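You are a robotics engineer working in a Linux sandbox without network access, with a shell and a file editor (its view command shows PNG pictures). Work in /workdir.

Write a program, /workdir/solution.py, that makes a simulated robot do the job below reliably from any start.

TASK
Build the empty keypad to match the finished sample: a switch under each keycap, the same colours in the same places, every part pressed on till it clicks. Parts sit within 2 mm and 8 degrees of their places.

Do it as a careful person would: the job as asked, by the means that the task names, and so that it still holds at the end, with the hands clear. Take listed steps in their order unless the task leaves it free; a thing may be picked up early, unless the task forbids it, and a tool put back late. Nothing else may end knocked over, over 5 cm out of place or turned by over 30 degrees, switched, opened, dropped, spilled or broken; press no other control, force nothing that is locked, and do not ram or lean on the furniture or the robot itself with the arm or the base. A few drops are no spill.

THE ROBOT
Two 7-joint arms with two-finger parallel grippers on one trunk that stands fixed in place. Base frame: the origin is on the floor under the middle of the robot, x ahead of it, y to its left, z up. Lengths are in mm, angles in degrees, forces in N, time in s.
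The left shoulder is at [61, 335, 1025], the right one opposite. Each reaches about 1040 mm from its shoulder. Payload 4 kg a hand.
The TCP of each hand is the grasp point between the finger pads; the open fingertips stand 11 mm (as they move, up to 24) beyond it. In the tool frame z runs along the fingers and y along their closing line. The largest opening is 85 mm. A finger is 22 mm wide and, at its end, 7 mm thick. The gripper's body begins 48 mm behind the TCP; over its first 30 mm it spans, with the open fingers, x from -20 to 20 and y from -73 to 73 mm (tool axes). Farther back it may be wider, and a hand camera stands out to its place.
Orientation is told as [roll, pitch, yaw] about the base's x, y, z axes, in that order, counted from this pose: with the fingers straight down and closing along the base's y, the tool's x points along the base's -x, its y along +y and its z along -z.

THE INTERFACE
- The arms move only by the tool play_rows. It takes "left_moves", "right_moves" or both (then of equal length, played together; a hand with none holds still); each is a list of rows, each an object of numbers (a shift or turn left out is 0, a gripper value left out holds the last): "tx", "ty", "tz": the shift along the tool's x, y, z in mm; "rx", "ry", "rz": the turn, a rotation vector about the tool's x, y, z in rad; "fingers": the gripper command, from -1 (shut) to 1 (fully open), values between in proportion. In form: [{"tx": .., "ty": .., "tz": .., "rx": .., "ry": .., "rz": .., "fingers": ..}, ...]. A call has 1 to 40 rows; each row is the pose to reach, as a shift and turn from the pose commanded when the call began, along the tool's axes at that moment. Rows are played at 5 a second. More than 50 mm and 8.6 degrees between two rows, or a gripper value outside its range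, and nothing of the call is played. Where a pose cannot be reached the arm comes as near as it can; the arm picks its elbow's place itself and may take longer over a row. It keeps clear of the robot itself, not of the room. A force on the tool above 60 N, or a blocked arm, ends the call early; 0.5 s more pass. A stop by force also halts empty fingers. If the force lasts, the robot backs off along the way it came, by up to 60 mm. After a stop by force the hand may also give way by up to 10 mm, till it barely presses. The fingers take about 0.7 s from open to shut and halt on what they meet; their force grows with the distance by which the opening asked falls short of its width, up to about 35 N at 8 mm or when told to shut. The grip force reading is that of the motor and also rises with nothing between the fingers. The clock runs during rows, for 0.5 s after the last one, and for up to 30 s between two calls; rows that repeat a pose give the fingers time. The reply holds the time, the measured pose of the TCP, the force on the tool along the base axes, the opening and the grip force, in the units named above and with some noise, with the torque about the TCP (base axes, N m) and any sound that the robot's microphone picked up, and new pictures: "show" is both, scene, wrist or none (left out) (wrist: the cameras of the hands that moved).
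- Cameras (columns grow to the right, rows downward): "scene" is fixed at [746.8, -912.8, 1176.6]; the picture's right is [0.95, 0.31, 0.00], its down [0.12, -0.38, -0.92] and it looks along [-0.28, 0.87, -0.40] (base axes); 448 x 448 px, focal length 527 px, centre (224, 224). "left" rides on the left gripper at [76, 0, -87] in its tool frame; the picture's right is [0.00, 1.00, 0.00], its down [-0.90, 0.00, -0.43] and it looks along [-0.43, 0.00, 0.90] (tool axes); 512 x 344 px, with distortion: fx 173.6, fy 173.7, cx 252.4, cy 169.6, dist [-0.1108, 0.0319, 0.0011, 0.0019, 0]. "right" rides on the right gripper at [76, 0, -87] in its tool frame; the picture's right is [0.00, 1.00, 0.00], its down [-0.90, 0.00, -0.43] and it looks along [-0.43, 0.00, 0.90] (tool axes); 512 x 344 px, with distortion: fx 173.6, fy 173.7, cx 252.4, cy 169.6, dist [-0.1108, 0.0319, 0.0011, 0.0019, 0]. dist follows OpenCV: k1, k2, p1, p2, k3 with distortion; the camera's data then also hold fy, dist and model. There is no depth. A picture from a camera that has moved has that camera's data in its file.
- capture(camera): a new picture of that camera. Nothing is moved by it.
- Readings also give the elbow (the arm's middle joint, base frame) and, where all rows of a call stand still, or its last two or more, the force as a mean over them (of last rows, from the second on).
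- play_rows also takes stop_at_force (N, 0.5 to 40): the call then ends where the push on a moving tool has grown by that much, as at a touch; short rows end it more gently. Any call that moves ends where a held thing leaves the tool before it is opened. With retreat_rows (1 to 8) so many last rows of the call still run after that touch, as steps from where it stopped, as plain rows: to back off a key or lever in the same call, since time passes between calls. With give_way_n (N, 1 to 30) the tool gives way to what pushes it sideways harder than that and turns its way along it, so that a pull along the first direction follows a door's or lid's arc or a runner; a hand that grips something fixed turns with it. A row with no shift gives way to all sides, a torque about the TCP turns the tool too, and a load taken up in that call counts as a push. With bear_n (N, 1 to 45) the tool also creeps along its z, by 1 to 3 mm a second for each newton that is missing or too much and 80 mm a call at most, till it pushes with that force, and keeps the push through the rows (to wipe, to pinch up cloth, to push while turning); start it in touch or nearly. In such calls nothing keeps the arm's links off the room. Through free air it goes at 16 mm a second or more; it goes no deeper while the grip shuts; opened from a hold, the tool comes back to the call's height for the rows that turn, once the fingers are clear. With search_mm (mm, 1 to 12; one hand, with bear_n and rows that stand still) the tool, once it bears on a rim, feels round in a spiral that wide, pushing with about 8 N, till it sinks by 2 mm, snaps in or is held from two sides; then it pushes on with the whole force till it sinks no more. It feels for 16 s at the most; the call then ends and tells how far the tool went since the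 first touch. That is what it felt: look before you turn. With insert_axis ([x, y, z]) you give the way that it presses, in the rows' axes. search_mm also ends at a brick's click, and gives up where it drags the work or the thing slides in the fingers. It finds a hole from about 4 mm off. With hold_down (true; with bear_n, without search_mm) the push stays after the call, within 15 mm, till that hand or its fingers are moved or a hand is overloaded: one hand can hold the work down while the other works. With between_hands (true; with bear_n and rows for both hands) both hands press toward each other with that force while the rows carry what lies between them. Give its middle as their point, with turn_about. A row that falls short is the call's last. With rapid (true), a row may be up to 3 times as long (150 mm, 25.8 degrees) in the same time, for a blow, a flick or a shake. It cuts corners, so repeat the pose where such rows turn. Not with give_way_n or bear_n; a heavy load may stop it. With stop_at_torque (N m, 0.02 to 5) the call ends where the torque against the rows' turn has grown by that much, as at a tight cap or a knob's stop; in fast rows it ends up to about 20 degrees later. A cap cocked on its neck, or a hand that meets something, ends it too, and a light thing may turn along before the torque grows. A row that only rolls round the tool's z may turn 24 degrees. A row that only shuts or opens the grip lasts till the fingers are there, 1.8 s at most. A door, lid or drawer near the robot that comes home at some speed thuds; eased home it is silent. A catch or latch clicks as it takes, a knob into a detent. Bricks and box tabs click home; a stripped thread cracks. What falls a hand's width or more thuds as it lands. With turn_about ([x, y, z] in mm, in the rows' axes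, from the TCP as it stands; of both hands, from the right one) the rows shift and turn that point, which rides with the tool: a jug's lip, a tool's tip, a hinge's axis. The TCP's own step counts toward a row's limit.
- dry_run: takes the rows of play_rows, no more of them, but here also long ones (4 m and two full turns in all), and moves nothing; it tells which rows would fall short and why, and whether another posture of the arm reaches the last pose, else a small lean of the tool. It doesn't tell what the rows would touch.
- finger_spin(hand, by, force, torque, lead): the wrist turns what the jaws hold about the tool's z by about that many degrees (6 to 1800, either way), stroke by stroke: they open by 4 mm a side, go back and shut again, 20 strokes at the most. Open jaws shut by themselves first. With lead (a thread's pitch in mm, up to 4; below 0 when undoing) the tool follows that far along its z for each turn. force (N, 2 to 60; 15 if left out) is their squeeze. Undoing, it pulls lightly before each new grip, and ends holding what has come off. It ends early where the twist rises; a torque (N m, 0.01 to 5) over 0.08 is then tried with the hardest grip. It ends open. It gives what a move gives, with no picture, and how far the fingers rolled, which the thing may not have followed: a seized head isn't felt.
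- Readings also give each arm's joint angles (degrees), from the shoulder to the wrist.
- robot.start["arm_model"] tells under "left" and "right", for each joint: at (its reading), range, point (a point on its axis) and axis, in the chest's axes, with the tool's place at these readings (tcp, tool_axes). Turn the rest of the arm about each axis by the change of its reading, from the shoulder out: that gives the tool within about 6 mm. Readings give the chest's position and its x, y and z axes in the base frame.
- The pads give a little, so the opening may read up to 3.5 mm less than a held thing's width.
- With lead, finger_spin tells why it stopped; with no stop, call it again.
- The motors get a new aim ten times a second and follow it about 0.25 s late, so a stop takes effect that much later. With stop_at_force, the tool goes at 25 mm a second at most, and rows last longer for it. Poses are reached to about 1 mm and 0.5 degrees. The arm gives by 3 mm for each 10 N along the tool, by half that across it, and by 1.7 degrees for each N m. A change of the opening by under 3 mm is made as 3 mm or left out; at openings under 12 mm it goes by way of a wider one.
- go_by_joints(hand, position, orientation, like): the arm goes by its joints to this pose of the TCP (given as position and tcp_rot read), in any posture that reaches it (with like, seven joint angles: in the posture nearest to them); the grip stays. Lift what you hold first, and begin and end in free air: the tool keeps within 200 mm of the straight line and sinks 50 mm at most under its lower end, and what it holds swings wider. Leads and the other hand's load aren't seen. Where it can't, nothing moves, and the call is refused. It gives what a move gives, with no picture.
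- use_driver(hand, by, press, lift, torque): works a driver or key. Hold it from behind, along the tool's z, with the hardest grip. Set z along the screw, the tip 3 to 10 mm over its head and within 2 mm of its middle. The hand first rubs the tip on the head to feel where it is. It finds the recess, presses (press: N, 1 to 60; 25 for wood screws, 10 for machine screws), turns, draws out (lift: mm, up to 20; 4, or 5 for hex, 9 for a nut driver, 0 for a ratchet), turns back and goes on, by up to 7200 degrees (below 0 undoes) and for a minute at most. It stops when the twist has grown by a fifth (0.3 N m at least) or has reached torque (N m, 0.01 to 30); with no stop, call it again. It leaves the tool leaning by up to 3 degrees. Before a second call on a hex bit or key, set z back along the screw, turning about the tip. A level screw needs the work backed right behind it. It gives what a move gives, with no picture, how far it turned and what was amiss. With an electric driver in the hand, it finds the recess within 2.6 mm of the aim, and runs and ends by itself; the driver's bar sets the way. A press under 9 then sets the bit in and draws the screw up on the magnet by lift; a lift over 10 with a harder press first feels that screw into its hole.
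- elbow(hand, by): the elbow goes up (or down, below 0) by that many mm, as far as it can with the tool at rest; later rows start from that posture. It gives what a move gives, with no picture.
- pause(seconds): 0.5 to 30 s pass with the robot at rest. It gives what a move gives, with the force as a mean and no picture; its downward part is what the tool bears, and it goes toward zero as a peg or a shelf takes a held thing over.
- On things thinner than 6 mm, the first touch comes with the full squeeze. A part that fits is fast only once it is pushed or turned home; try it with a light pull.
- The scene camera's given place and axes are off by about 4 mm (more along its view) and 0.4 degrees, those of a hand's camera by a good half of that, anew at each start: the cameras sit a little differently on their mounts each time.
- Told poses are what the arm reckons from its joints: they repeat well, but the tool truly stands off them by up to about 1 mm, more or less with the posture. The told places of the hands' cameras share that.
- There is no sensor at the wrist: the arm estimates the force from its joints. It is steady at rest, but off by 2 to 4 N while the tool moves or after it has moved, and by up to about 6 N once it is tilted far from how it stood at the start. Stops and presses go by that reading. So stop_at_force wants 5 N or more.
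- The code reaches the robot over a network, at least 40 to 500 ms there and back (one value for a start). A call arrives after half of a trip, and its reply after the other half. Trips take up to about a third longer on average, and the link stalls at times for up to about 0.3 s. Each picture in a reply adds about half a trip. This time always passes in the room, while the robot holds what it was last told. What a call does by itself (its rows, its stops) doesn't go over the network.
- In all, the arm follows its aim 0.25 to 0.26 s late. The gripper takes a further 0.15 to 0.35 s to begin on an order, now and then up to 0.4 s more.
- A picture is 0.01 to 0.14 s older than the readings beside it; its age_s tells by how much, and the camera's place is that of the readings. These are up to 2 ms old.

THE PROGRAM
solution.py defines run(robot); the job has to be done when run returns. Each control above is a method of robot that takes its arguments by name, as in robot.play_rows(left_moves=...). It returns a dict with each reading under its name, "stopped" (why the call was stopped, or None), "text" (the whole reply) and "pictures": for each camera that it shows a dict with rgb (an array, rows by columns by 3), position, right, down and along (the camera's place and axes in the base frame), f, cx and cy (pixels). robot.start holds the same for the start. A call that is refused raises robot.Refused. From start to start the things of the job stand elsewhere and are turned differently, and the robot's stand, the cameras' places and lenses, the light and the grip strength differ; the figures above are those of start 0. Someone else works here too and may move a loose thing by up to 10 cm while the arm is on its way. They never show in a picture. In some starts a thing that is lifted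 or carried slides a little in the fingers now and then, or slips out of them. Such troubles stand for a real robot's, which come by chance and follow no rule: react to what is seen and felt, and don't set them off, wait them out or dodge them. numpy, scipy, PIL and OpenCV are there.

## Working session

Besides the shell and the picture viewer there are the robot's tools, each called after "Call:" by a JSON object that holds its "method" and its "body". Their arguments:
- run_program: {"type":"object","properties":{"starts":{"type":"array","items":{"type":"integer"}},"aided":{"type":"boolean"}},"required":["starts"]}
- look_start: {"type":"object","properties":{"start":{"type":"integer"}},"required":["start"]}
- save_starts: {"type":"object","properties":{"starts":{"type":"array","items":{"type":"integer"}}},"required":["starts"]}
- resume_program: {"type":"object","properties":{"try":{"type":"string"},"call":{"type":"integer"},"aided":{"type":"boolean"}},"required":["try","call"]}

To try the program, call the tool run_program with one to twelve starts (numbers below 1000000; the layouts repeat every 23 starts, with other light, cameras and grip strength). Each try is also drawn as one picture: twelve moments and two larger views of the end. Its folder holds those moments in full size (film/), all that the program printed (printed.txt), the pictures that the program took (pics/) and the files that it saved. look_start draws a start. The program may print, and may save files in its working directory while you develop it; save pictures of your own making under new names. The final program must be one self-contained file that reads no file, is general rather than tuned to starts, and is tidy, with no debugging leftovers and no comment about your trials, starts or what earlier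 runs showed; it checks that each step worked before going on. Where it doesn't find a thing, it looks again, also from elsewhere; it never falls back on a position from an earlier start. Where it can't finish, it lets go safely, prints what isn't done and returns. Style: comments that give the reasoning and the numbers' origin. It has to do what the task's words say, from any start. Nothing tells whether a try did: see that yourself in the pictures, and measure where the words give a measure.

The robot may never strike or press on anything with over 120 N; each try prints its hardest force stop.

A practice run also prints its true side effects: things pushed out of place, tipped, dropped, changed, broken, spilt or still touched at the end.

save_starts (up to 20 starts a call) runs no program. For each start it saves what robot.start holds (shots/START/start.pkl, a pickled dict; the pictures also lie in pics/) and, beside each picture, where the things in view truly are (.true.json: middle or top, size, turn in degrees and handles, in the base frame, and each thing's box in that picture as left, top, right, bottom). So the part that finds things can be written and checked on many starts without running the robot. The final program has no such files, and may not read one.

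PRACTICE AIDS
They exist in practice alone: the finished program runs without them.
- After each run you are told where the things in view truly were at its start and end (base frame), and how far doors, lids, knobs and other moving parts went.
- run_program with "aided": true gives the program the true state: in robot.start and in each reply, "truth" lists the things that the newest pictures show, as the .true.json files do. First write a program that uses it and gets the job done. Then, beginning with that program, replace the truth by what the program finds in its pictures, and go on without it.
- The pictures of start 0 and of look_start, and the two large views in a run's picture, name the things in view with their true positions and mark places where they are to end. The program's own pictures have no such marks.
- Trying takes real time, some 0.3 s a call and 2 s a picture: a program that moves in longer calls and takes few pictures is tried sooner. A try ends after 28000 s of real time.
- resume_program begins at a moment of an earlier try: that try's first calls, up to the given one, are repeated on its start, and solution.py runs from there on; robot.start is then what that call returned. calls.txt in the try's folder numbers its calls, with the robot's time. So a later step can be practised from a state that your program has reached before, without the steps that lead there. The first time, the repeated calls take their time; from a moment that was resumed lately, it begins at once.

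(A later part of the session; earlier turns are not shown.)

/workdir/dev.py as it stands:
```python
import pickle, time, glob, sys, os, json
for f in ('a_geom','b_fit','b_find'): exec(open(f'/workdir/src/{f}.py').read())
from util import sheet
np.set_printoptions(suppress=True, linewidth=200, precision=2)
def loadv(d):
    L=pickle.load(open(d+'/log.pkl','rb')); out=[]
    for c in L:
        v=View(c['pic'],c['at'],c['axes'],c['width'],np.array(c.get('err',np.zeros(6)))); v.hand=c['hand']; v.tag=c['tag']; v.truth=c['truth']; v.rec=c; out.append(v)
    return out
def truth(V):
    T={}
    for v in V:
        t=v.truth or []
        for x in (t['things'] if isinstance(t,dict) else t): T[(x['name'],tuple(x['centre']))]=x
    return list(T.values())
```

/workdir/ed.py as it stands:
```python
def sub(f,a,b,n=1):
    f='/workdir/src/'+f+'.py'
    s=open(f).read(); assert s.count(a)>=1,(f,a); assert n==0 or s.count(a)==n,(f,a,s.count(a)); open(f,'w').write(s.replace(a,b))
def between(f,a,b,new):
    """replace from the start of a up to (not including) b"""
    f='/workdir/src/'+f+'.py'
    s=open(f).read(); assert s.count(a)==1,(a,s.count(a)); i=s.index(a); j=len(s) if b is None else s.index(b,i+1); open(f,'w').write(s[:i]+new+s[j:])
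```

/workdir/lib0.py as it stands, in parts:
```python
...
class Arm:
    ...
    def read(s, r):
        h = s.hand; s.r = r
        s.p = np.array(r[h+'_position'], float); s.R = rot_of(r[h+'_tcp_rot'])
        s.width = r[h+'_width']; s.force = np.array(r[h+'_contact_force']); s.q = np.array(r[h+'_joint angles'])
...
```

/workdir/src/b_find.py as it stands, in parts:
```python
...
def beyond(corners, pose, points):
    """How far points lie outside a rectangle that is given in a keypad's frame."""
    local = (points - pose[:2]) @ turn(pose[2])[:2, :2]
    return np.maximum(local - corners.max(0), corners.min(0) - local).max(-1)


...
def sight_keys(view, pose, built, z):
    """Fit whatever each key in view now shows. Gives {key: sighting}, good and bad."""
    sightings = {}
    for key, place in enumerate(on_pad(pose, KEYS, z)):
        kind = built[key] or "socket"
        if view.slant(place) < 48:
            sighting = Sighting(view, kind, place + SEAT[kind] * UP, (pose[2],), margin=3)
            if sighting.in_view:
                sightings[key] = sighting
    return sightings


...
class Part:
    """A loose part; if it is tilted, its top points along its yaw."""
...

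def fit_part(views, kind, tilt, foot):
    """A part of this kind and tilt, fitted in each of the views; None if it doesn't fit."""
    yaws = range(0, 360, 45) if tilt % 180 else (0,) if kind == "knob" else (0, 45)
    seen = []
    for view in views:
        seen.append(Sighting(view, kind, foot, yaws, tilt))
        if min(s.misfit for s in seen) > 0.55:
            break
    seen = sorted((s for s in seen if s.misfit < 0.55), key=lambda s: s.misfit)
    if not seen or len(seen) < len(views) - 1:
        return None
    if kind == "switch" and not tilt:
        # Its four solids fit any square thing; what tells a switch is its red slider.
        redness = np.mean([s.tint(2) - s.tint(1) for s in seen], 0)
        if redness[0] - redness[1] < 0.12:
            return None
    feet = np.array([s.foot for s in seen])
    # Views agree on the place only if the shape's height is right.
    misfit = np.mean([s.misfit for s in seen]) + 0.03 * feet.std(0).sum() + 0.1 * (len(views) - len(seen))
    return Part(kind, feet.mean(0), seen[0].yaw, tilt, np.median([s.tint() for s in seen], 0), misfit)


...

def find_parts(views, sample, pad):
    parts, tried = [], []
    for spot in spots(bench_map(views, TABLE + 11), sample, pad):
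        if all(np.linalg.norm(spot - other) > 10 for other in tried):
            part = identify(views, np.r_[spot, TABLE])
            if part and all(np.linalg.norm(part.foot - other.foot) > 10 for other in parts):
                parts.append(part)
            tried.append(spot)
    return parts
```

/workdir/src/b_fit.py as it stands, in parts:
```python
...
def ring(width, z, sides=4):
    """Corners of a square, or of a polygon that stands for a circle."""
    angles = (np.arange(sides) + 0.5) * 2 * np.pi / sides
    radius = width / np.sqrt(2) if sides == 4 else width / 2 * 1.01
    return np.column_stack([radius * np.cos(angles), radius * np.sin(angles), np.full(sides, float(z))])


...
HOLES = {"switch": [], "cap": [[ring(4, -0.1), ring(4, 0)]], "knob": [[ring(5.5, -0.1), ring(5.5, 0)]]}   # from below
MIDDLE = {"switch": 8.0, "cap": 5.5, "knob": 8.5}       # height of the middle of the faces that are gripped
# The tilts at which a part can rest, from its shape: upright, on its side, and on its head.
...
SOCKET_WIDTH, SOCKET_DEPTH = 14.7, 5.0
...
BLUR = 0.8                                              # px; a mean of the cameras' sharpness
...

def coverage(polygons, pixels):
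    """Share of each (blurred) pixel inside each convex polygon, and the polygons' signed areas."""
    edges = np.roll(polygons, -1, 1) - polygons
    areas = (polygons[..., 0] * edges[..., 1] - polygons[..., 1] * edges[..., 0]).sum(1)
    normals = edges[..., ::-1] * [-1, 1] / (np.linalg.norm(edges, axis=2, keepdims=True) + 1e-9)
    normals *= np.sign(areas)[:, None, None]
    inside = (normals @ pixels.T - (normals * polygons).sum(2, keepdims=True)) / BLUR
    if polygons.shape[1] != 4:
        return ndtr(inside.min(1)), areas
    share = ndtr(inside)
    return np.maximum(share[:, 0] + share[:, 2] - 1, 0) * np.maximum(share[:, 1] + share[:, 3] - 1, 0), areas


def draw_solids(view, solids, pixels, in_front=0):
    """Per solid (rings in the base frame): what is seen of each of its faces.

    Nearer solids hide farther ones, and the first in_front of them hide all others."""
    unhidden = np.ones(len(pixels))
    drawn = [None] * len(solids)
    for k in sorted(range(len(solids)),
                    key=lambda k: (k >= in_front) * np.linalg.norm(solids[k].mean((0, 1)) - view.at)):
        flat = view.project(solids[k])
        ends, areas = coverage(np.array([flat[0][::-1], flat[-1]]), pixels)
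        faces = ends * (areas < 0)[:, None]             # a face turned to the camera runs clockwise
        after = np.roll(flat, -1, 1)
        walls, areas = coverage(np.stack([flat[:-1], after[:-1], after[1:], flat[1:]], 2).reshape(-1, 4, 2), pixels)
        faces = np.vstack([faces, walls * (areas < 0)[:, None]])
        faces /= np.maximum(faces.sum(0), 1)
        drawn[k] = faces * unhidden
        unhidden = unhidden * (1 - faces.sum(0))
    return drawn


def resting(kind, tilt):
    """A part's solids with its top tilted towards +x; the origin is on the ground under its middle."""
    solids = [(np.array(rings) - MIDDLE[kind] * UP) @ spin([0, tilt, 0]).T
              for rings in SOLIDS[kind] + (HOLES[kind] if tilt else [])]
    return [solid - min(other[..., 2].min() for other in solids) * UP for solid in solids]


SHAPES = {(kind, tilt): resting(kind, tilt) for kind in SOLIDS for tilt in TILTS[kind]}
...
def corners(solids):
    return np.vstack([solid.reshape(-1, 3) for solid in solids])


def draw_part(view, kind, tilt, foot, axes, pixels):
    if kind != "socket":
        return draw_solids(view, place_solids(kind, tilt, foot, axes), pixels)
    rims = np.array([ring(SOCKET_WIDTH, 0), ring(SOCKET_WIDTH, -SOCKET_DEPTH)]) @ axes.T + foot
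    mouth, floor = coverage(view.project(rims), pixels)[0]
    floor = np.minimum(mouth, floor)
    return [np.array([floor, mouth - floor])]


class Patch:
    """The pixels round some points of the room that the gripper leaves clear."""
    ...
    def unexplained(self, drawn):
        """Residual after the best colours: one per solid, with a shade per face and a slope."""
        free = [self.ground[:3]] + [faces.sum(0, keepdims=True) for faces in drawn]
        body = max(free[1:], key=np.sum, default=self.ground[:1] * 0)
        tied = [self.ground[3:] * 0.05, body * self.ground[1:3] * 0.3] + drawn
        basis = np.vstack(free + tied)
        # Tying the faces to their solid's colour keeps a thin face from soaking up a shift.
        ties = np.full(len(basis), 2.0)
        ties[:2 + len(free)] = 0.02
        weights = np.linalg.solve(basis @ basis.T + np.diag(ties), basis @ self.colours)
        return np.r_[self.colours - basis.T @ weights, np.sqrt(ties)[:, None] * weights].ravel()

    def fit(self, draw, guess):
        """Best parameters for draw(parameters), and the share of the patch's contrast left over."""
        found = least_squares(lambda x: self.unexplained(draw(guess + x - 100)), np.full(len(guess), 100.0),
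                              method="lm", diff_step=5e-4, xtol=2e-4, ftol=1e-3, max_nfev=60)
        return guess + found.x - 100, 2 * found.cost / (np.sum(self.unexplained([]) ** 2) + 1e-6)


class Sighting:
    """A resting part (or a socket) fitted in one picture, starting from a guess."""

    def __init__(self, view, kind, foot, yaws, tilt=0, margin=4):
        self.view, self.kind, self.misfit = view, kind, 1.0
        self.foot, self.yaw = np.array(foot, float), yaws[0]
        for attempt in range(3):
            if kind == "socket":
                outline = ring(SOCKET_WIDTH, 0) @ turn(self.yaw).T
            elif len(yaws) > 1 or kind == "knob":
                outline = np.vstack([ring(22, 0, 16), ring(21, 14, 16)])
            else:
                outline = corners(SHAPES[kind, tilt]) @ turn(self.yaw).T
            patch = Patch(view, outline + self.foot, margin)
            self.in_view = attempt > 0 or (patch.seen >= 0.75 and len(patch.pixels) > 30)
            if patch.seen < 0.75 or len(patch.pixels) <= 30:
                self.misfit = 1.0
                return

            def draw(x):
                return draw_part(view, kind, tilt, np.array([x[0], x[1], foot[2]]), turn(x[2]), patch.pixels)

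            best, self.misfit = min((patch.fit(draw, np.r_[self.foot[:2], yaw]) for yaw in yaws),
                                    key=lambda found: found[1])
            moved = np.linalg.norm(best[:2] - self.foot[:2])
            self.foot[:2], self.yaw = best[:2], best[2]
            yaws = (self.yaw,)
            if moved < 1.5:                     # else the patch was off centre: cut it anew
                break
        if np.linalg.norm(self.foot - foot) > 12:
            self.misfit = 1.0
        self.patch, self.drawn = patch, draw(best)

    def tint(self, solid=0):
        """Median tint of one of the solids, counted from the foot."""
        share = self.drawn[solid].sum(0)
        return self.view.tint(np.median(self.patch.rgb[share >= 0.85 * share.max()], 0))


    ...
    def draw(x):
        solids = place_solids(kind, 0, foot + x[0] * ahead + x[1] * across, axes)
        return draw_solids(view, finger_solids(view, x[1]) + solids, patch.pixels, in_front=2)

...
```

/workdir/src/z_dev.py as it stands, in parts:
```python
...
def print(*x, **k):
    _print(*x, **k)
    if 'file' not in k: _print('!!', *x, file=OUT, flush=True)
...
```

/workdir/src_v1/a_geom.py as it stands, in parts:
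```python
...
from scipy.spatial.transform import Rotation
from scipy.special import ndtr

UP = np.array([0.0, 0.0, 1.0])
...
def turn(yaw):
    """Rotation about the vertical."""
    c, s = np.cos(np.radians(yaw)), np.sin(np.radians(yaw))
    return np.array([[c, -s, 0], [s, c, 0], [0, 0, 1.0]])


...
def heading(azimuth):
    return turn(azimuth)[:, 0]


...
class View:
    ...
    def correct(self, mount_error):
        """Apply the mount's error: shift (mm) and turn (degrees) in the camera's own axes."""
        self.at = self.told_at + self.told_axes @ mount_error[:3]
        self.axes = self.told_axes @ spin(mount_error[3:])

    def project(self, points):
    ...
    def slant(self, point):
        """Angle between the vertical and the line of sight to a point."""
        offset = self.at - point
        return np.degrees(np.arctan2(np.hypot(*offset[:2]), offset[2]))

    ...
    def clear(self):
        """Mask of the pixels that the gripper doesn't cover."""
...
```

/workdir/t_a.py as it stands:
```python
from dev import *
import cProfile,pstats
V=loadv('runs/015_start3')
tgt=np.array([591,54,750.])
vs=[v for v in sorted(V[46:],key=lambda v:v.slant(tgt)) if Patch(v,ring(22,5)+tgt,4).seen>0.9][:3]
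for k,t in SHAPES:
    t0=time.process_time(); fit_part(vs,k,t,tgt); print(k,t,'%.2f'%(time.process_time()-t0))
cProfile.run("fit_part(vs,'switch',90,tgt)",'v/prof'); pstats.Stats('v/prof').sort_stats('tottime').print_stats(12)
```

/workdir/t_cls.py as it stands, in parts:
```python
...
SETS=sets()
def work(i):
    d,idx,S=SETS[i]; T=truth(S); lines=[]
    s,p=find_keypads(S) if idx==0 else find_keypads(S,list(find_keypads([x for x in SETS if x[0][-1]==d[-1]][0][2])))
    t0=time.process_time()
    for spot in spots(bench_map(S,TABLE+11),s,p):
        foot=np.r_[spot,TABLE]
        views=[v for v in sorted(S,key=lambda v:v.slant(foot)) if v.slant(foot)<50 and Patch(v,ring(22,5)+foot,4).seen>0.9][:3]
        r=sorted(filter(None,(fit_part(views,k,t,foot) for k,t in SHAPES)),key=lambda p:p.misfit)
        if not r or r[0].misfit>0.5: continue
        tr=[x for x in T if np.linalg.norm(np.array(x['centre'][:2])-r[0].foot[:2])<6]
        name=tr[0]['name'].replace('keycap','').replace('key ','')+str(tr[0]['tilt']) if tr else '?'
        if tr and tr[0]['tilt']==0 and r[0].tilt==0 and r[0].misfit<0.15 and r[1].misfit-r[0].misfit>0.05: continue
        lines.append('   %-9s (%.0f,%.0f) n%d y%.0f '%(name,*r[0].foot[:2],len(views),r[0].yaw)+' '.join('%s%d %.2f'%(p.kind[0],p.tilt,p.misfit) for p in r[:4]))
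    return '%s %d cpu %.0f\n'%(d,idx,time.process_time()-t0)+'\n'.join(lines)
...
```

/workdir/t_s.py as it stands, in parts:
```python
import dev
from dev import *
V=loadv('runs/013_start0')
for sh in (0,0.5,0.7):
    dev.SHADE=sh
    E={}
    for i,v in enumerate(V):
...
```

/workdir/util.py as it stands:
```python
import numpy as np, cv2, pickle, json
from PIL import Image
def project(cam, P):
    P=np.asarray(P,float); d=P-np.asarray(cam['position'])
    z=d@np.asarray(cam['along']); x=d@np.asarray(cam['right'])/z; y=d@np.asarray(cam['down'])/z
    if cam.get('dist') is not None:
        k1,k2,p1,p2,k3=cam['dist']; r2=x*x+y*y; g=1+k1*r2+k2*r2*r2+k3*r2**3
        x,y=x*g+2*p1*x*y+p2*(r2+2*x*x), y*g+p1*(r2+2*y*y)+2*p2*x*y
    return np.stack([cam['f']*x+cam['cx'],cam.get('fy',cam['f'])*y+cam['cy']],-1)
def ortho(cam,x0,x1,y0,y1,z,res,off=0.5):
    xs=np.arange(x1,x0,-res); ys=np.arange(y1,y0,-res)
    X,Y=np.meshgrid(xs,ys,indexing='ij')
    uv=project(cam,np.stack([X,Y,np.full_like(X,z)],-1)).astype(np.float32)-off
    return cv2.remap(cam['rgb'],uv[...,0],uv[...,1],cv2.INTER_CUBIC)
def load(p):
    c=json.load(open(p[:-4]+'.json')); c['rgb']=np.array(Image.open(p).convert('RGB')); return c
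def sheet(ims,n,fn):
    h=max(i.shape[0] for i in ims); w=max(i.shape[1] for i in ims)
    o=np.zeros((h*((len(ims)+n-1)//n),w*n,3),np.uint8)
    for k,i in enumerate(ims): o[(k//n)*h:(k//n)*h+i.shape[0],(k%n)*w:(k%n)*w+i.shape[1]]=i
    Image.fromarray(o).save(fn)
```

```bash
cd /workdir; export OMP_NUM_THREADS=1; python3 - <<'E'
from ed import *
f='b_fit'
between(f,'def coverage','def resting','''def coverage(polygons, pixels):
    """Share of each (blurred) pixel inside each convex polygon; none for one that faces away."""
    edges = np.concatenate([polygons[:, 1:], polygons[:, :1]], 1) - polygons
    facing = (polygons[..., 0] * edges[..., 1] - polygons[..., 1] * edges[..., 0]).sum(1) < 0     # runs clockwise
    normals = edges[facing, :, ::-1] * [1, -1] / (np.hypot(*edges[facing].T).T[..., None] + 1e-9)
    inside = normals @ pixels.T - (normals * polygons[facing]).sum(2, keepdims=True)
    if polygons.shape[1] != 4:
        inside = inside.min(1, keepdims=True)
    sides = np.tanh(np.float32(inside * (0.85 / BLUR)))         # close to a Gaussian edge, from -1 to 1
    shares = np.zeros((len(polygons), len(pixels)))
    if polygons.shape[1] == 4:
        shares[facing] = np.maximum(sides[:, 0] + sides[:, 2], 0) * np.maximum(sides[:, 1] + sides[:, 3], 0) / 4
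    else:
        shares[facing] = (sides[:, 0] + 1) / 2
    return shares


def draw_solids(view, solids, pixels, in_front=0):
    """Per solid (rings in the base frame): what is seen of each of its faces.

    Nearer solids hide farther ones, and the first in_front of them hide all others."""
    unhidden = np.ones(len(pixels))
    drawn = [None] * len(solids)
    for k in sorted(range(len(solids)),
                    key=lambda k: (k >= in_front) * np.linalg.norm(solids[k].mean((0, 1)) - view.at)):
        flat = view.project(solids[k])
        after = np.concatenate([flat[:, 1:], flat[:, :1]], 1)
        walls = np.stack([flat[:-1], after[:-1], after[1:], flat[1:]], 2).reshape(-1, 4, 2)
        faces = np.vstack([coverage(np.array([flat[0][::-1], flat[-1]]), pixels), coverage(walls, pixels)])
        faces /= np.maximum(faces.sum(0), 1)
        drawn[k] = faces * unhidden
        unhidden = unhidden * (1 - faces.sum(0))
    return drawn


''')
sub(f,'coverage(view.project(rims), pixels)[0]','coverage(view.project(rims), pixels)')
sub(f,'''            best, self.misfit = min((patch.fit(draw, np.r_[self.foot[:2], yaw]) for yaw in yaws),
                                    key=lambda found: found[1])
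''','''            starts = sorted((np.r_[self.foot[:2], yaw] for yaw in yaws),
                            key=lambda start: np.sum(patch.unexplained(draw(start)) ** 2))
            best, self.misfit = min((patch.fit(draw, start) for start in starts[:2]), key=lambda found: found[1])
''')
sub(f,'xtol=2e-4, ftol=1e-3, max_nfev=60','xtol=2e-4, ftol=2e-3, max_nfev=40')
sub('a_geom','from scipy.special import ndtr\n','')
sub('b_find','''    yaws = range(0, 360, 45) if tilt % 180 else (0,) if kind == "knob" else (0, 45)
''','''    yaws = range(0, 360, 30) if tilt % 180 else (0,) if kind == "knob" else (0, 45)
''')
sub('b_find','''        if min(s.misfit for s in seen) > 0.55:
            break
''','''        best = min(seen, key=lambda s: s.misfit)
        if best.misfit > 0.55:
            break
        foot, yaws = best.foot, (best.yaw, best.yaw + 180) if tilt % 180 else yaws
''')
E
python3 t_a.py | cut -c1-150 | grep -v "^$" | head -18; python3 -c "import scipy; print(scipy.__version__)"
```

```text
switch 0 0.26
switch 90 0.25
switch 145 0.30
cap 0 0.16
cap 104 0.10
cap 180 0.05
knob 0 0.02
knob 90 0.13
knob 180 0.09
Tue Dec 29 13:47:50 2026    v/prof
         142236 function calls (142161 primitive calls) in 0.303 seconds
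   Ordered by: internal time
   List reduced from 224 to 12 due to restriction <12>
   ncalls  tottime  percall  cumtime  percall filename:lineno(function)
     2040    0.094    0.000    0.105    0.000 <string>:49(coverage)
     1023    0.033    0.000    0.039    0.000 <string>:94(project)
      258    0.022    0.000    0.054    0.000 <string>:130(unexplained)
      255    0.021    0.000    0.206    0.001 <string>:66(draw_solids)
1.16.1
```

```bash
cd /workdir; export OMP_NUM_THREADS=1; time python3 t_cls.py
```

```text
014_start1 0 cpu 69
   blue 0    (535,-381) n2 y76 c0 0.06 c180 0.10 s145 0.12 k90 0.13
   blue 0    (535,-381) n2 y76 c0 0.06 c180 0.10 s145 0.14 c104 0.22
   blue 0    (535,-381) n2 y76 c0 0.06 c180 0.10 k90 0.13 s145 0.15
   blue 0    (535,-381) n2 y76 c0 0.06 c180 0.10 k90 0.13 s145 0.15
   ?         (572,19) n3 y486 k90 0.29 k0 0.33 k180 0.34 c104 0.43
   ?         (586,-74) n3 y2 k180 0.17 k0 0.17 k90 0.27 s145 0.28
   switch0   (598,156) n3 y58 s0 0.15 c180 0.34 k180 0.34 s90 0.50
   ?         (779,588) n1 y209 s145 0.35 k90 0.38 s90 0.40 c0 0.41
   ?         (777,-362) n2 y95 s90 0.45 c104 0.50
   ?         (735,-136) n3 y451 c104 0.49 s90 0.49 k90 0.50 s145 0.57
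   ?         (809,41) n3 y8 k180 0.47 k90 0.55 s145 0.59 c180 0.60
   ?         (743,489) n1 y18 k90 0.43 c0 0.46 c180 0.51 k0 0.51
014_start1 4 cpu 67
   blue 0    (535,-381) n3 y76 c0 0.06 c180 0.10 s90 0.15 c104 0.16
   blue 0    (535,-381) n3 y76 c0 0.06 c180 0.10 s90 0.15 c104 0.16
   blue 0    (535,-381) n3 y76 c0 0.06 c180 0.10 s90 0.15 c104 0.16
   blue 0    (535,-381) n3 y76 c0 0.06 c180 0.10 s145 0.13 c104 0.16
   blue 0    (535,-381) n3 y76 c0 0.06 c180 0.10 c104 0.16 s145 0.17
   blue 0    (535,-381) n3 y76 c0 0.06 c180 0.10 s145 0.13 c104 0.16
   blue 0    (535,-381) n3 y76 c0 0.06 c180 0.10 s145 0.14 c104 0.16
   blue 0    (535,-381) n3 y76 c0 0.06 c180 0.10 s145 0.14 c104 0.16
   red 0     (579,-117) n3 y-6 c0 0.08 c180 0.12 c104 0.16 s145 0.18
   white 0   (634,-173) n3 y42 c0 0.17 c180 0.22 s145 0.29 c104 0.30
   switch90  (629,-70) n3 y41 s90 0.13 s145 0.27 c104 0.29 k90 0.30
   ?         (571,20) n3 y8 k180 0.21 k0 0.22 k90 0.29 c0 0.42
   ?         (570,19) n2 y461 k90 0.31 s90 0.40 s145 0.41 k180 0.45
   ?         (679,-367) n3 y193 s145 0.49 s90 0.79
   ?         (723,565) n1 y52 c104 0.43 c0 0.44 c180 0.45 s145 0.46
   ?         (663,-124) n3 y-3 k0 0.46 s90 0.48 s145 0.48 c0 0.53
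   ?         (847,186) n1 y94 c104 0.36 k90 0.38 s90 0.42 c0 0.42
   ?         (776,588) n1 y219 c104 0.39 k90 0.43 c0 0.44 s145 0.45
014_start2 0 cpu 51
   blue 0    (784,-271) n3 y55 c0 0.07 c180 0.11 s145 0.21 c104 0.26
   ?         (641,168) n3 y-4 k180 0.23 k0 0.23 c104 0.36 k90 0.38
   ?         (838,629) n1 y96 k90 0.46
   ?         (622,128) n3 y5 k180 0.17 k0 0.17 s145 0.28 k90 0.31
   white 0   (568,-459) n3 y39 c0 0.23 s145 0.32 s90 0.33 c180 0.34
   ?         (864,-9) n2 y16 k90 0.50
   ?         (787,-176) n3 y270 k90 0.44 k0 0.49 c104 0.50 s90 0.52
   ?         (804,-511) n1 y28 c104 0.46 k0 0.50 k180 0.50
014_start3 0 cpu 62
   ?         (651,105) n3 y0 k180 0.16 k0 0.16 k90 0.34 c0 0.40
   ?         (825,627) n1 y-15 k90 0.37 k180 0.40 k0 0.40 c104 0.41
   switch0   (691,147) n3 y24 s0 0.16 c180 0.32 k180 0.38 k90 0.55
   ?         (664,197) n3 y0 k0 0.22 k180 0.22 k90 0.34 c180 0.42
   ?         (785,-77) n3 y-7 k90 0.44 c104 0.47 s90 0.49 k180 0.51
   ?         (608,501) n1 y94 c104 0.48 k90 0.48 k180 0.49 k0 0.49
   ?         (746,480) n1 y139 c104 0.33 k90 0.34 s90 0.36 k180 0.38
014_start4 0 cpu 55
   ?         (733,240) n3 y5 k180 0.25 k0 0.26 k90 0.39 c104 0.45
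   ?         (568,132) n3 y2 k180 0.24 k0 0.24 s145 0.31 k90 0.32
   switch0   (717,338) n2 y10 s0 0.16 k180 0.36 c180 0.37 s90 0.52
   ?         (777,589) n1 y88 k90 0.43 c104 0.46 k180 0.49 s90 0.53
015_start3 1 cpu 63
   yellow 180 (609,-36) n3 y3 c180 0.11 c0 0.23 k90 0.26 s145 0.28
   black 104 (642,-66) n3 y60 c104 0.14 k90 0.22 s90 0.25 s145 0.26
   ?         (646,127) n3 y91 k90 0.26 k180 0.39 k0 0.42 c180 0.46
   orange 104 (612,-104) n3 y95 c104 0.12 s90 0.19 c0 0.22 s145 0.23
   ?         (826,626) n1 y-13 k90 0.41 c104 0.42 k180 0.42 k0 0.45
   switch90  (589,58) n3 y115 s90 0.26 k90 0.31 c104 0.34 s145 0.37
   switch80  (591,104) n3 y300 s90 0.16 c104 0.29 k90 0.29 s145 0.37
   switch0   (691,147) n3 y24 s0 0.17 c180 0.32 k180 0.39 s145 0.60
   ?         (594,152) n3 y300 k90 0.31 c104 0.47 k180 0.52 s145 0.56
   ?         (785,-77) n3 y-2 k90 0.43 c104 0.47 s90 0.47 s145 0.52
   ?         (606,495) n1 y257 k90 0.47 k180 0.49 k0 0.49 s90 0.50
015_start3 2 cpu 47
   yellow 180 (609,-36) n3 y4 c180 0.10 c0 0.25 s145 0.31 k180 0.35
   orange 104 (612,-104) n3 y96 c104 0.10 k90 0.19 s145 0.19 c180 0.19
   ?         (646,127) n3 y269 k90 0.21 k180 0.29 k0 0.30 c104 0.39
   black 104 (642,-66) n3 y60 c104 0.11 c180 0.16 k90 0.20 s145 0.21
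   switch90  (590,59) n3 y115 s90 0.22 c104 0.29 s145 0.29 k90 0.34
   switch80  (591,104) n3 y299 s90 0.15 k90 0.24 c104 0.27 s145 0.35
   switch0   (691,147) n3 y25 s0 0.15 c180 0.27 k180 0.43 s145 0.52
   ?         (595,151) n3 y483 k90 0.25 s90 0.38 k180 0.40 c104 0.41
   switch0   (650,324) n3 y-10 s0 0.15 c180 0.29 k180 0.35 s145 0.53
   switch0   (732,394) n2 y15 s0 0.15 c180 0.31 k180 0.33 s90 0.49
   ?         (846,65) n1 y-14 k90 0.48 c180 0.51 k180 0.52 s145 0.52
   ?         (784,-78) n3 y3 k90 0.47 c104 0.48 s145 0.52 s90 0.54
real	4m26.688s
user	8m7.929s
sys	0m0.974s
```

```bash
cd /workdir; export OMP_NUM_THREADS=1; python3 - <<'E'
from ed import *
sub('b_fit','MIDDLE = {"switch": 8.0, "cap": 5.5, "knob": 8.5}       # height of the middle of the faces that are gripped','MIDDLE = {"switch": 5.5, "cap": 5.5, "knob": 8.5}       # height of the body\'s middle')
E
cat > t_a.py <<'E'
from dev import *
def render(s):
    p=s.patch; res=p.unexplained(s.drawn)[:len(p.pixels)*3].reshape(-1,3)
    c=p.pixels.mean(0).round().astype(int); out=np.zeros((3,36,36,3))
    x,y=(p.pixels-c+18).astype(int).clip(0,35).T
    out[0,y,x]=p.rgb; out[1,y,x]=128+(p.colours-res-p.colours.mean(0))*2; out[2,y,x]=128+res*4
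    return cv2.resize(np.hstack(out).clip(0,255).astype(np.uint8),None,fx=4,fy=4,interpolation=cv2.INTER_NEAREST)
rows=[]
for d,tgt in (('014_start1',[572,19,750]),('014_start4',[733,240,750]),('014_start4',[568,132,750]),('014_start2',[641,169,750])):
  V=loadv('runs/'+d); err={v.hand:v.rec['err'] for v in V[20:]}
  for v in V: v.correct(err.get(v.hand,v.rec['err']))
  tgt=np.array(tgt,float);ims=[]
  for v in [v for v in sorted(V[:12],key=lambda v:v.slant(tgt)) if Patch(v,ring(22,5)+tgt,4).seen>0.9][:3]:
    s=Sighting(v,'knob',tgt,(0,)); print('%.2f'%s.misfit,end=' ')
    ims.append(render(s))
  rows.append(np.hstack(ims)); print()
cv2.imwrite('v/a.png',np.vstack(rows)[...,::-1])
E
python3 t_a.py
```

```text
0.37 0.31 0.27 
0.25 0.18 0.26 
0.11 0.12 0.31 
0.25 0.18 0.18 
```

View /workdir/v/a.png

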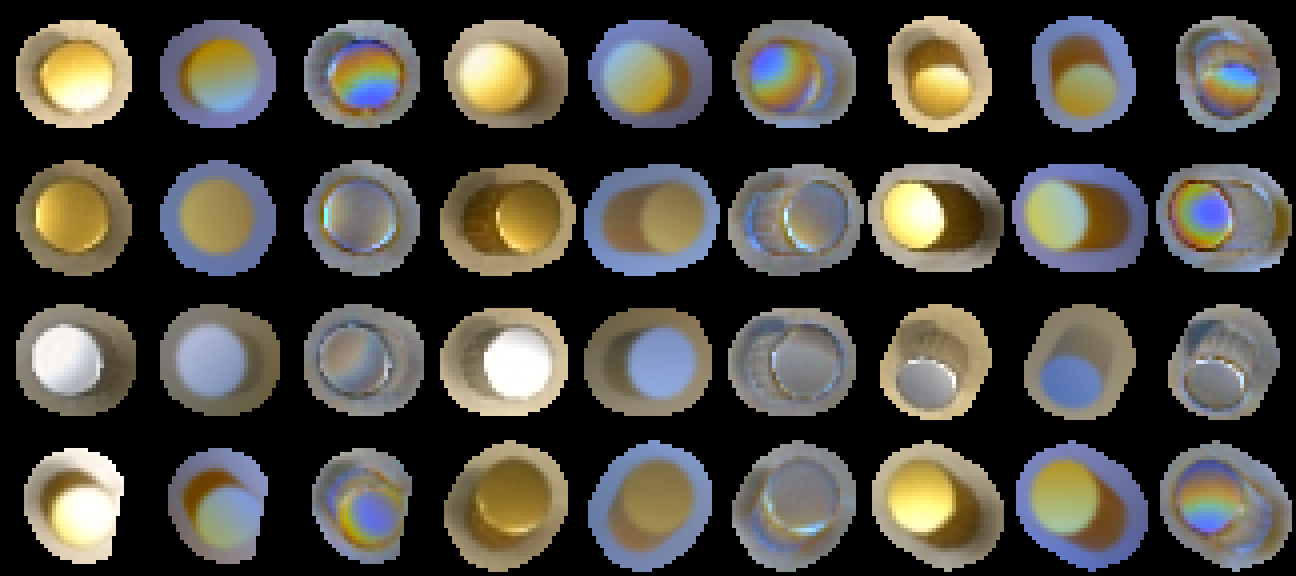

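```bash
cd /workdir; export OMP_NUM_THREADS=1; python3 - <<'E'
from ed import *
sub('b_fit','''        basis = np.vstack(free + tied)
''','''        tied += [faces[:2].sum(0) * self.ground[1:] for faces in drawn if len(faces) > 16]   # a knob's highlight
        basis = np.vstack(free + tied)
''')
sub('b_fit','''        """Median tint of one of the solids, counted from the foot."""''','''        """Median tint of one of the solids, counted from the foot; the hole comes last."""''')
between('b_find','def fit_part','def find_parts','''def coloured_right(sightings, kind, tilt):
    """The fit is blind to colours, but a switch's solids fit any square thing and a hole any glint."""
    def step(solid, other):
        return np.mean([s.tint(solid) - s.tint(other) for s in sightings], 0)

    if kind == "switch" and tilt:
        return step(1, 0).mean() > 0.4          # the housing is brighter than the base
    if kind == "switch":
        return step(2, 1) @ [1, -1, 0] > 0.12   # the slider is redder than the housing
    return (kind, tilt) != ("knob", 180) or step(0, 1).mean() > 0.25


def fit_part(views, kind, tilt, foot):
    """A part of this kind and tilt, fitted in each of the views; None if it doesn't fit."""
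    yaws = range(0, 360, 30) if tilt % 180 else (0,) if kind == "knob" else (0, 45)
    seen = []
    for view in views:
        seen.append(Sighting(view, kind, foot, yaws, tilt))
        if min(s.misfit for s in seen) > 0.5:
            break
    seen = sorted((s for s in seen if s.misfit < 0.5), key=lambda s: s.misfit)
    if not seen or len(seen) < len(views) - 1 or not coloured_right(seen, kind, tilt):
        return None
    yaw, feet = seen[0].yaw, np.array([s.foot for s in seen])
    # Views agree on the place only if the shape's height is right.
    misfit = np.mean([s.misfit for s in seen]) + 0.03 * feet.std(0).sum() + 0.1 * (len(views) - len(seen))
    if tilt % 180:
        misfit = misfit * 1.2 + 0.01            # these shapes have more freedom to fit other things
    return Part(kind, feet.mean(0), yaw, tilt, np.median([s.tint() for s in seen], 0), misfit)


def identify(views, foot):
    """The part that rests near this place, from the three steepest views of it; or None."""
    steep = [view for view in sorted(views, key=lambda view: view.slant(foot))
             if view.slant(foot) < 50 and Patch(view, ring(22, 5) + foot, 4).seen > 0.9][:3]
    found = []
    for kind, tilt in sorted(SHAPES, key=lambda shape: shape[1] % 180):
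        if tilt % 180 and any(part.misfit < 0.12 for part in found):
            break
        found += filter(None, [fit_part(steep, kind, tilt, foot)])
    for part in found:
        part.misfit += 0.1 * (len(steep) == 1 < len(views))
        part.misfit -= 0.03 * ((part.kind, part.tilt) == ("knob", 180))     # its hole was seen
    return min((part for part in found if part.misfit < 0.45), key=lambda part: part.misfit, default=None)


''')
E
python3 - <<'E'
s=open('/workdir/t_cls.py').read()
s=s.replace("""r=sorted(filter(None,(fit_part(views,k,t,foot) for k,t in SHAPES)),key=lambda p:p.misfit)
        if not r or r[0].misfit>0.5: continue""","""if any(np.linalg.norm(spot-o)<10 for o in tried): continue
        tried.append(spot); FP.clear(); b=identify(S,foot); r=sorted(filter(None,FP),key=lambda p:p.misfit)
        if not b: continue""").replace("lines=[]","lines=[]; tried=[]").replace("def work(i)","""FP=[]
import dev
_fp=dev.fit_part
def fp(*a): FP.append(_fp(*a)); return FP[-1]
dev.fit_part=fp
def work(i)""").replace("r[0].misfit<0.15 and r[1].misfit-r[0].misfit>0.05","r[0].misfit<0.17 and (len(r)<2 or r[1].misfit-r[0].misfit>0.035)")
open('/workdir/t_cls.py','w').write(s)
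E
time python3 t_cls.py
```

```text
014_start1 0 cpu 45
   ?         (571,20) n3 y-7 k0 0.17 k90 0.31 c104 0.49 c0 0.54
   ?         (586,-74) n3 y-1 k0 0.13 k90 0.28 c180 0.32 c0 0.35
014_start1 4 cpu 39
   switch90  (628,-71) n3 y41 s90 0.17 c104 0.33 k0 0.35 k90 0.35
   ?         (572,23) n3 y13 k0 0.38 k90 0.39 c0 0.40 c180 0.45
   ?         (570,16) n2 y21 k0 0.34 k90 0.53 s90 0.59 c0 0.61
   ?         (663,-124) n3 y-34 k0 0.41 c0 0.54 k90 0.59
014_start2 0 cpu 36
   ?         (641,168) n3 y-22 k0 0.17 k90 0.36 c0 0.43 c180 0.45
   ?         (624,130) n3 y-11 k0 0.27 c180 0.33 k90 0.37 c0 0.44
   white 0   (568,-459) n3 y39 c0 0.23 k0 0.34 c180 0.37 k90 0.39
014_start3 0 cpu 46
   ?         (651,105) n3 y1 k0 0.13 k90 0.30 c180 0.40 c0 0.42
   ?         (825,628) n1 y-16 k180 0.37 k0 0.42 c104 0.60
   switch0   (691,147) n3 y24 s0 0.17 k180 0.29 c180 0.32 k90 0.72
   ?         (664,197) n3 y2 k0 0.18 k90 0.37 c180 0.42 c0 0.44
   ?         (745,481) n1 y6 k0 0.41 k90 0.50 c104 0.50 c0 0.55
014_start4 0 cpu 40
   ?         (733,240) n3 y4 k0 0.18 k90 0.43 c0 0.47 c180 0.54
   ?         (568,132) n3 y3 k0 0.19 c180 0.36 k90 0.36 c0 0.45
015_start3 1 cpu 42
   yellow 180 (609,-36) n3 y3 c180 0.11 c0 0.23 k180 0.23 k0 0.28
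   black 104 (642,-66) n3 y60 c104 0.18 k0 0.20 k90 0.25 c0 0.28
   ?         (645,128) n3 y1 k0 0.37 k90 0.37 c180 0.46 c0 0.52
   orange 104 (612,-104) n3 y95 c104 0.17 k0 0.18 c0 0.23 k90 0.24
   ?         (825,628) n1 y-14 k180 0.38 k0 0.43 c104 0.62
   switch90  (590,56) n3 y295 s90 0.18 c104 0.37 k90 0.38 k180 0.41
   switch80  (590,106) n3 y300 s90 0.18 k90 0.35 c104 0.36
   ?         (593,149) n3 y2 k0 0.40 k90 0.52 c104 0.56 c0 0.56
015_start3 2 cpu 36
   yellow 180 (609,-36) n3 y4 c180 0.10 c0 0.26 k180 0.28 k0 0.34
   orange 104 (613,-104) n3 y97 c104 0.13 k0 0.13 c180 0.20 k90 0.21
   ?         (645,127) n3 y269 k90 0.24 k0 0.24 c180 0.42 c104 0.45
   black 104 (642,-66) n3 y60 c104 0.14 k0 0.15 c180 0.16 c0 0.23
   switch90  (591,56) n3 y295 s90 0.17 c104 0.35 k90 0.37 k0 0.41
   switch80  (590,106) n3 y299 s90 0.19 k90 0.33 c104 0.33 k0 0.50
   ?         (595,151) n3 y123 k90 0.30 k0 0.31 c0 0.49 c104 0.50
real	3m16.168s
user	5m56.626s
sys	0m0.908s
```

```bash
cd /workdir; export OMP_NUM_THREADS=1; python3 - <<'E'
from ed import *
between('b_fit','class Sighting','    def tint(self, solid','''class Sighting:
    """A resting part (or a socket) fitted in one picture.

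    With its yaw given, the fit begins at the foot; else it searches some 7 mm round it."""

    def __init__(self, view, kind, foot, yaw=None, tilt=0):
        self.view, self.foot, self.yaw = view, np.array(foot, float), yaw
        self.in_view, self.misfit = False, 1.0
        for attempt in range(3):
            if self.yaw is None:
                patch = Patch(view, np.vstack([ring(22, 0, 16), ring(21, 14, 16)]) + self.foot, 4)
                yaws = range(0, 360, 30) if tilt % 180 else (0,) if kind == "knob" else (0, 30, 60)
                starts = [np.r_[self.foot[:2] + offset[:2], yaw] for offset in [0 * UP, *ring(7, 0, 6)] for yaw in yaws]
            else:
                outline = ring(SOCKET_WIDTH, 0) if kind == "socket" else corners(SHAPES[kind, tilt])
                patch = Patch(view, outline @ turn(self.yaw).T + self.foot, 3)
                starts = [np.r_[self.foot[:2], self.yaw]]
            if patch.seen < 0.75 or len(patch.pixels) <= 30:
                self.misfit = 1.0
                return

            def draw(x):
                return draw_part(view, kind, tilt, np.array([x[0], x[1], foot[2]]), turn(x[2]), patch.pixels)

            starts.sort(key=lambda start: np.sum(patch.unexplained(draw(start)) ** 2))
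            best, self.misfit = min((patch.fit(draw, start) for start in starts[:2]), key=lambda found: found[1])
            centred = len(starts) == 1 and np.linalg.norm(best[:2] - self.foot[:2]) < 1.5
            self.foot[:2], self.yaw, self.in_view = best[:2], best[2], True
            if centred or self.misfit > 0.7:    # else the patch is cut anew, closely round the part
                break
        if np.linalg.norm(self.foot - foot) > 12:
            self.misfit = 1.0
        self.patch, self.drawn = patch, draw(best)

''')
sub('b_find','(pose[2],), margin=3)','pose[2])')
sub('b_find','''    yaws = range(0, 360, 30) if tilt % 180 else (0,) if kind == "knob" else (0, 45)
''','')
sub('b_find','Sighting(view, kind, foot, yaws, tilt)','Sighting(view, kind, foot, tilt=tilt)')
sub('b_find','''    if tilt % 180:
        misfit = misfit * 1.2 + 0.01            # these shapes have more freedom to fit other things
''','''    if kind == "knob":                          # with its facets it has more freedom to fit other things
        misfit += 0.02 if tilt == 180 else 0.05
''')
sub('b_find','''        part.misfit -= 0.03 * ((part.kind, part.tilt) == ("knob", 180))     # its hole was seen
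''','')
E
time python3 t_cls.py
```

```text
014_start1 0 cpu 50
   ?         (571,19) n3 y-7 k0 0.22 k90 0.30 c104 0.41 s90 0.46
   ?         (586,-74) n3 y3 k0 0.17 k90 0.28 c104 0.31 c180 0.33
   ?         (777,580) n1 y235 c104 0.38 c0 0.48 k90 0.49 c180 0.58
   ?         (735,-136) n3 y91 c104 0.43 k90 0.45 k0 0.56 c0 0.57
014_start1 4 cpu 52
   red 0     (579,-117) n3 y-6 c0 0.09 c180 0.12 k0 0.29
   switch90  (628,-71) n3 y40 s90 0.12 k0 0.40 c0 0.57
   ?         (571,20) n3 y97 k90 0.32 k0 0.38 c0 0.40 c104 0.46
   ?         (571,19) n2 y-2 k0 0.20 k90 0.35 s90 0.36 c104 0.57
   ?         (724,565) n1 y148 c104 0.44 c0 0.53 c180 0.54 k0 0.55
   ?         (663,-124) n3 y-34 k0 0.43 c104 0.47 c0 0.51 k90 0.51
014_start2 0 cpu 43
   ?         (641,168) n3 y8 k0 0.21 k90 0.35 c104 0.44 c0 0.45
   ?         (622,128) n3 y4 k0 0.17 k90 0.30 c180 0.34 c104 0.40
   white 0   (568,-459) n3 y39 c0 0.18 c180 0.34 c104 0.38 k90 0.39
014_start3 0 cpu 50
   ?         (651,105) n3 y0 k0 0.17 k90 0.35 c180 0.43 c0 0.44
   ?         (826,631) n1 y-17 k180 0.35 c104 0.45
   ?         (664,197) n3 y-6 k0 0.21 k90 0.39 c180 0.43 c104 0.45
   ?         (746,480) n1 y139 c104 0.41 k0 0.43 k90 0.46 c0 0.54
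014_start4 0 cpu 57
   ?         (733,240) n3 y4 k0 0.25 k90 0.42 c104 0.54 c0 0.56
   ?         (568,132) n3 y2 k0 0.24 k90 0.35 c180 0.38 c104 0.44
015_start3 1 cpu 56
   yellow 180 (609,-36) n3 y4 c180 0.11 c0 0.24 k180 0.29 k0 0.34
   black 104 (642,-66) n3 y60 c104 0.12 k90 0.25 k0 0.29 c0 0.32
   ?         (646,127) n3 y91 k90 0.30 k0 0.44 s90 0.47 c104 0.48
   orange 104 (612,-104) n3 y95 c104 0.12 c0 0.24 k90 0.27 c180 0.28
   switch90  (590,56) n3 y296 s90 0.12 k180 0.48 k0 0.56
   switch80  (590,106) n3 y300 s90 0.14 c104 0.35 k90 0.42
   ?         (595,152) n3 y299 k90 0.31 c104 0.43 k0 0.43 s90 0.47
015_start3 2 cpu 47
   yellow 180 (609,-36) n3 y5 c180 0.10 c0 0.28 k180 0.34 k0 0.40
   orange 104 (612,-104) n3 y97 c104 0.10 k0 0.18 c180 0.21 k90 0.21
   ?         (645,127) n3 y268 k90 0.24 k0 0.31 c104 0.41 c180 0.46
   black 104 (642,-66) n3 y60 c104 0.10 c180 0.18 k90 0.24 c0 0.24
   switch90  (591,56) n3 y295 s90 0.10 k0 0.51 c180 0.60 c0 0.63
   switch80  (590,106) n3 y299 s90 0.15 c104 0.26 k90 0.29 k0 0.59
   ?         (594,150) n3 y123 k90 0.29 k0 0.36 c104 0.43 c0 0.50
real	3m59.708s
user	7m6.681s
sys	0m1.066s
```

```bash
cd /workdir; export OMP_NUM_THREADS=1; cat > t_a.py <<'E'
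from dev import *
V=loadv('runs/015_start3')
for S in (V[46:58],V[58:70]):
 for tgt,kind,tilt,yaw in (([646,127,750],'knob',90,270),([595,151,750],'knob',90,300),([613,-104,750],'cap',104,95),([642,-66,750],'cap',104,60)):
  tgt=np.array(tgt,float);o=[]
  for v in [v for v in sorted(S,key=lambda v:v.slant(tgt)) if Patch(v,ring(22,5)+tgt,4).seen>0.9 and v.slant(tgt)<58]:
    s=Sighting(v,kind,tgt,yaw,tilt); s2=Sighting(v,kind,tgt,yaw+180,tilt)
    d=v.at-tgt; c=-(d@heading(yaw))/np.linalg.norm(d)
    q=s if c>0 else s2
    o.append('[%.2f %+.3f h%.2f]'%(c,s2.misfit-s.misfit,(q.tint(0)-q.tint(1)).mean() if q.in_view else 9))
  print(kind,yaw,' '.join(o))
E
python3 t_a.py
```

```text
knob 270 [-0.28 +0.000 h-0.02] [0.42 +0.001 h0.40] [-0.63 -0.001 h0.31] [-0.63 -0.001 h0.28] [0.78 +0.019 h1.50] [0.77 +0.000 h9.00]
knob 300 [0.38 +0.011 h0.52] [-0.26 -0.001 h0.44] [-0.55 -0.003 h0.13] [-0.74 -0.000 h0.10] [0.71 +0.109 h1.28] [0.45 +0.007 h0.49]
cap 95 [-0.21 +0.095 h0.30] [-0.14 +0.091 h-0.09] [0.47 +0.091 h0.72] [-0.62 +0.115 h0.01] [0.78 +0.004 h0.87] [0.80 +0.005 h0.53]
cap 60 [-0.18 +0.060 h-0.40] [0.15 +0.145 h0.24] [-0.28 +0.198 h-0.12] [0.37 +0.159 h0.41] [0.64 +0.028 h0.52] [-0.79 +0.096 h0.81] [0.62 +0.000 h9.00]
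knob 270 [-0.04 -0.000 h-0.49] [-0.04 +0.001 h-0.31] [0.57 +0.007 h1.13] [0.54 +0.004 h0.37] [-0.72 -0.001 h0.31] [-0.69 -0.001 h0.22] [0.82 +0.037 h1.55]
knob 300 [-0.00 +0.003 h0.21] [-0.31 -0.000 h0.34] [0.55 +0.053 h0.72] [-0.56 -0.003 h0.10] [-0.76 -0.000 h0.06] [0.77 +0.000 h9.00] [0.55 +0.030 h0.75]
cap 95 [0.01 +0.103 h0.28] [0.08 +0.030 h0.15] [0.57 +0.064 h0.67] [0.61 +0.039 h0.40] [-0.70 +0.105 h0.01] [-0.66 +0.108 h0.88] [0.83 +0.003 h0.63]
cap 60 [0.08 +0.079 h0.36] [0.36 +0.187 h0.28] [-0.63 +0.093 h0.83] [-0.34 +0.206 h0.29] [0.51 +0.054 h0.71] [0.72 +0.010 h0.20]
```

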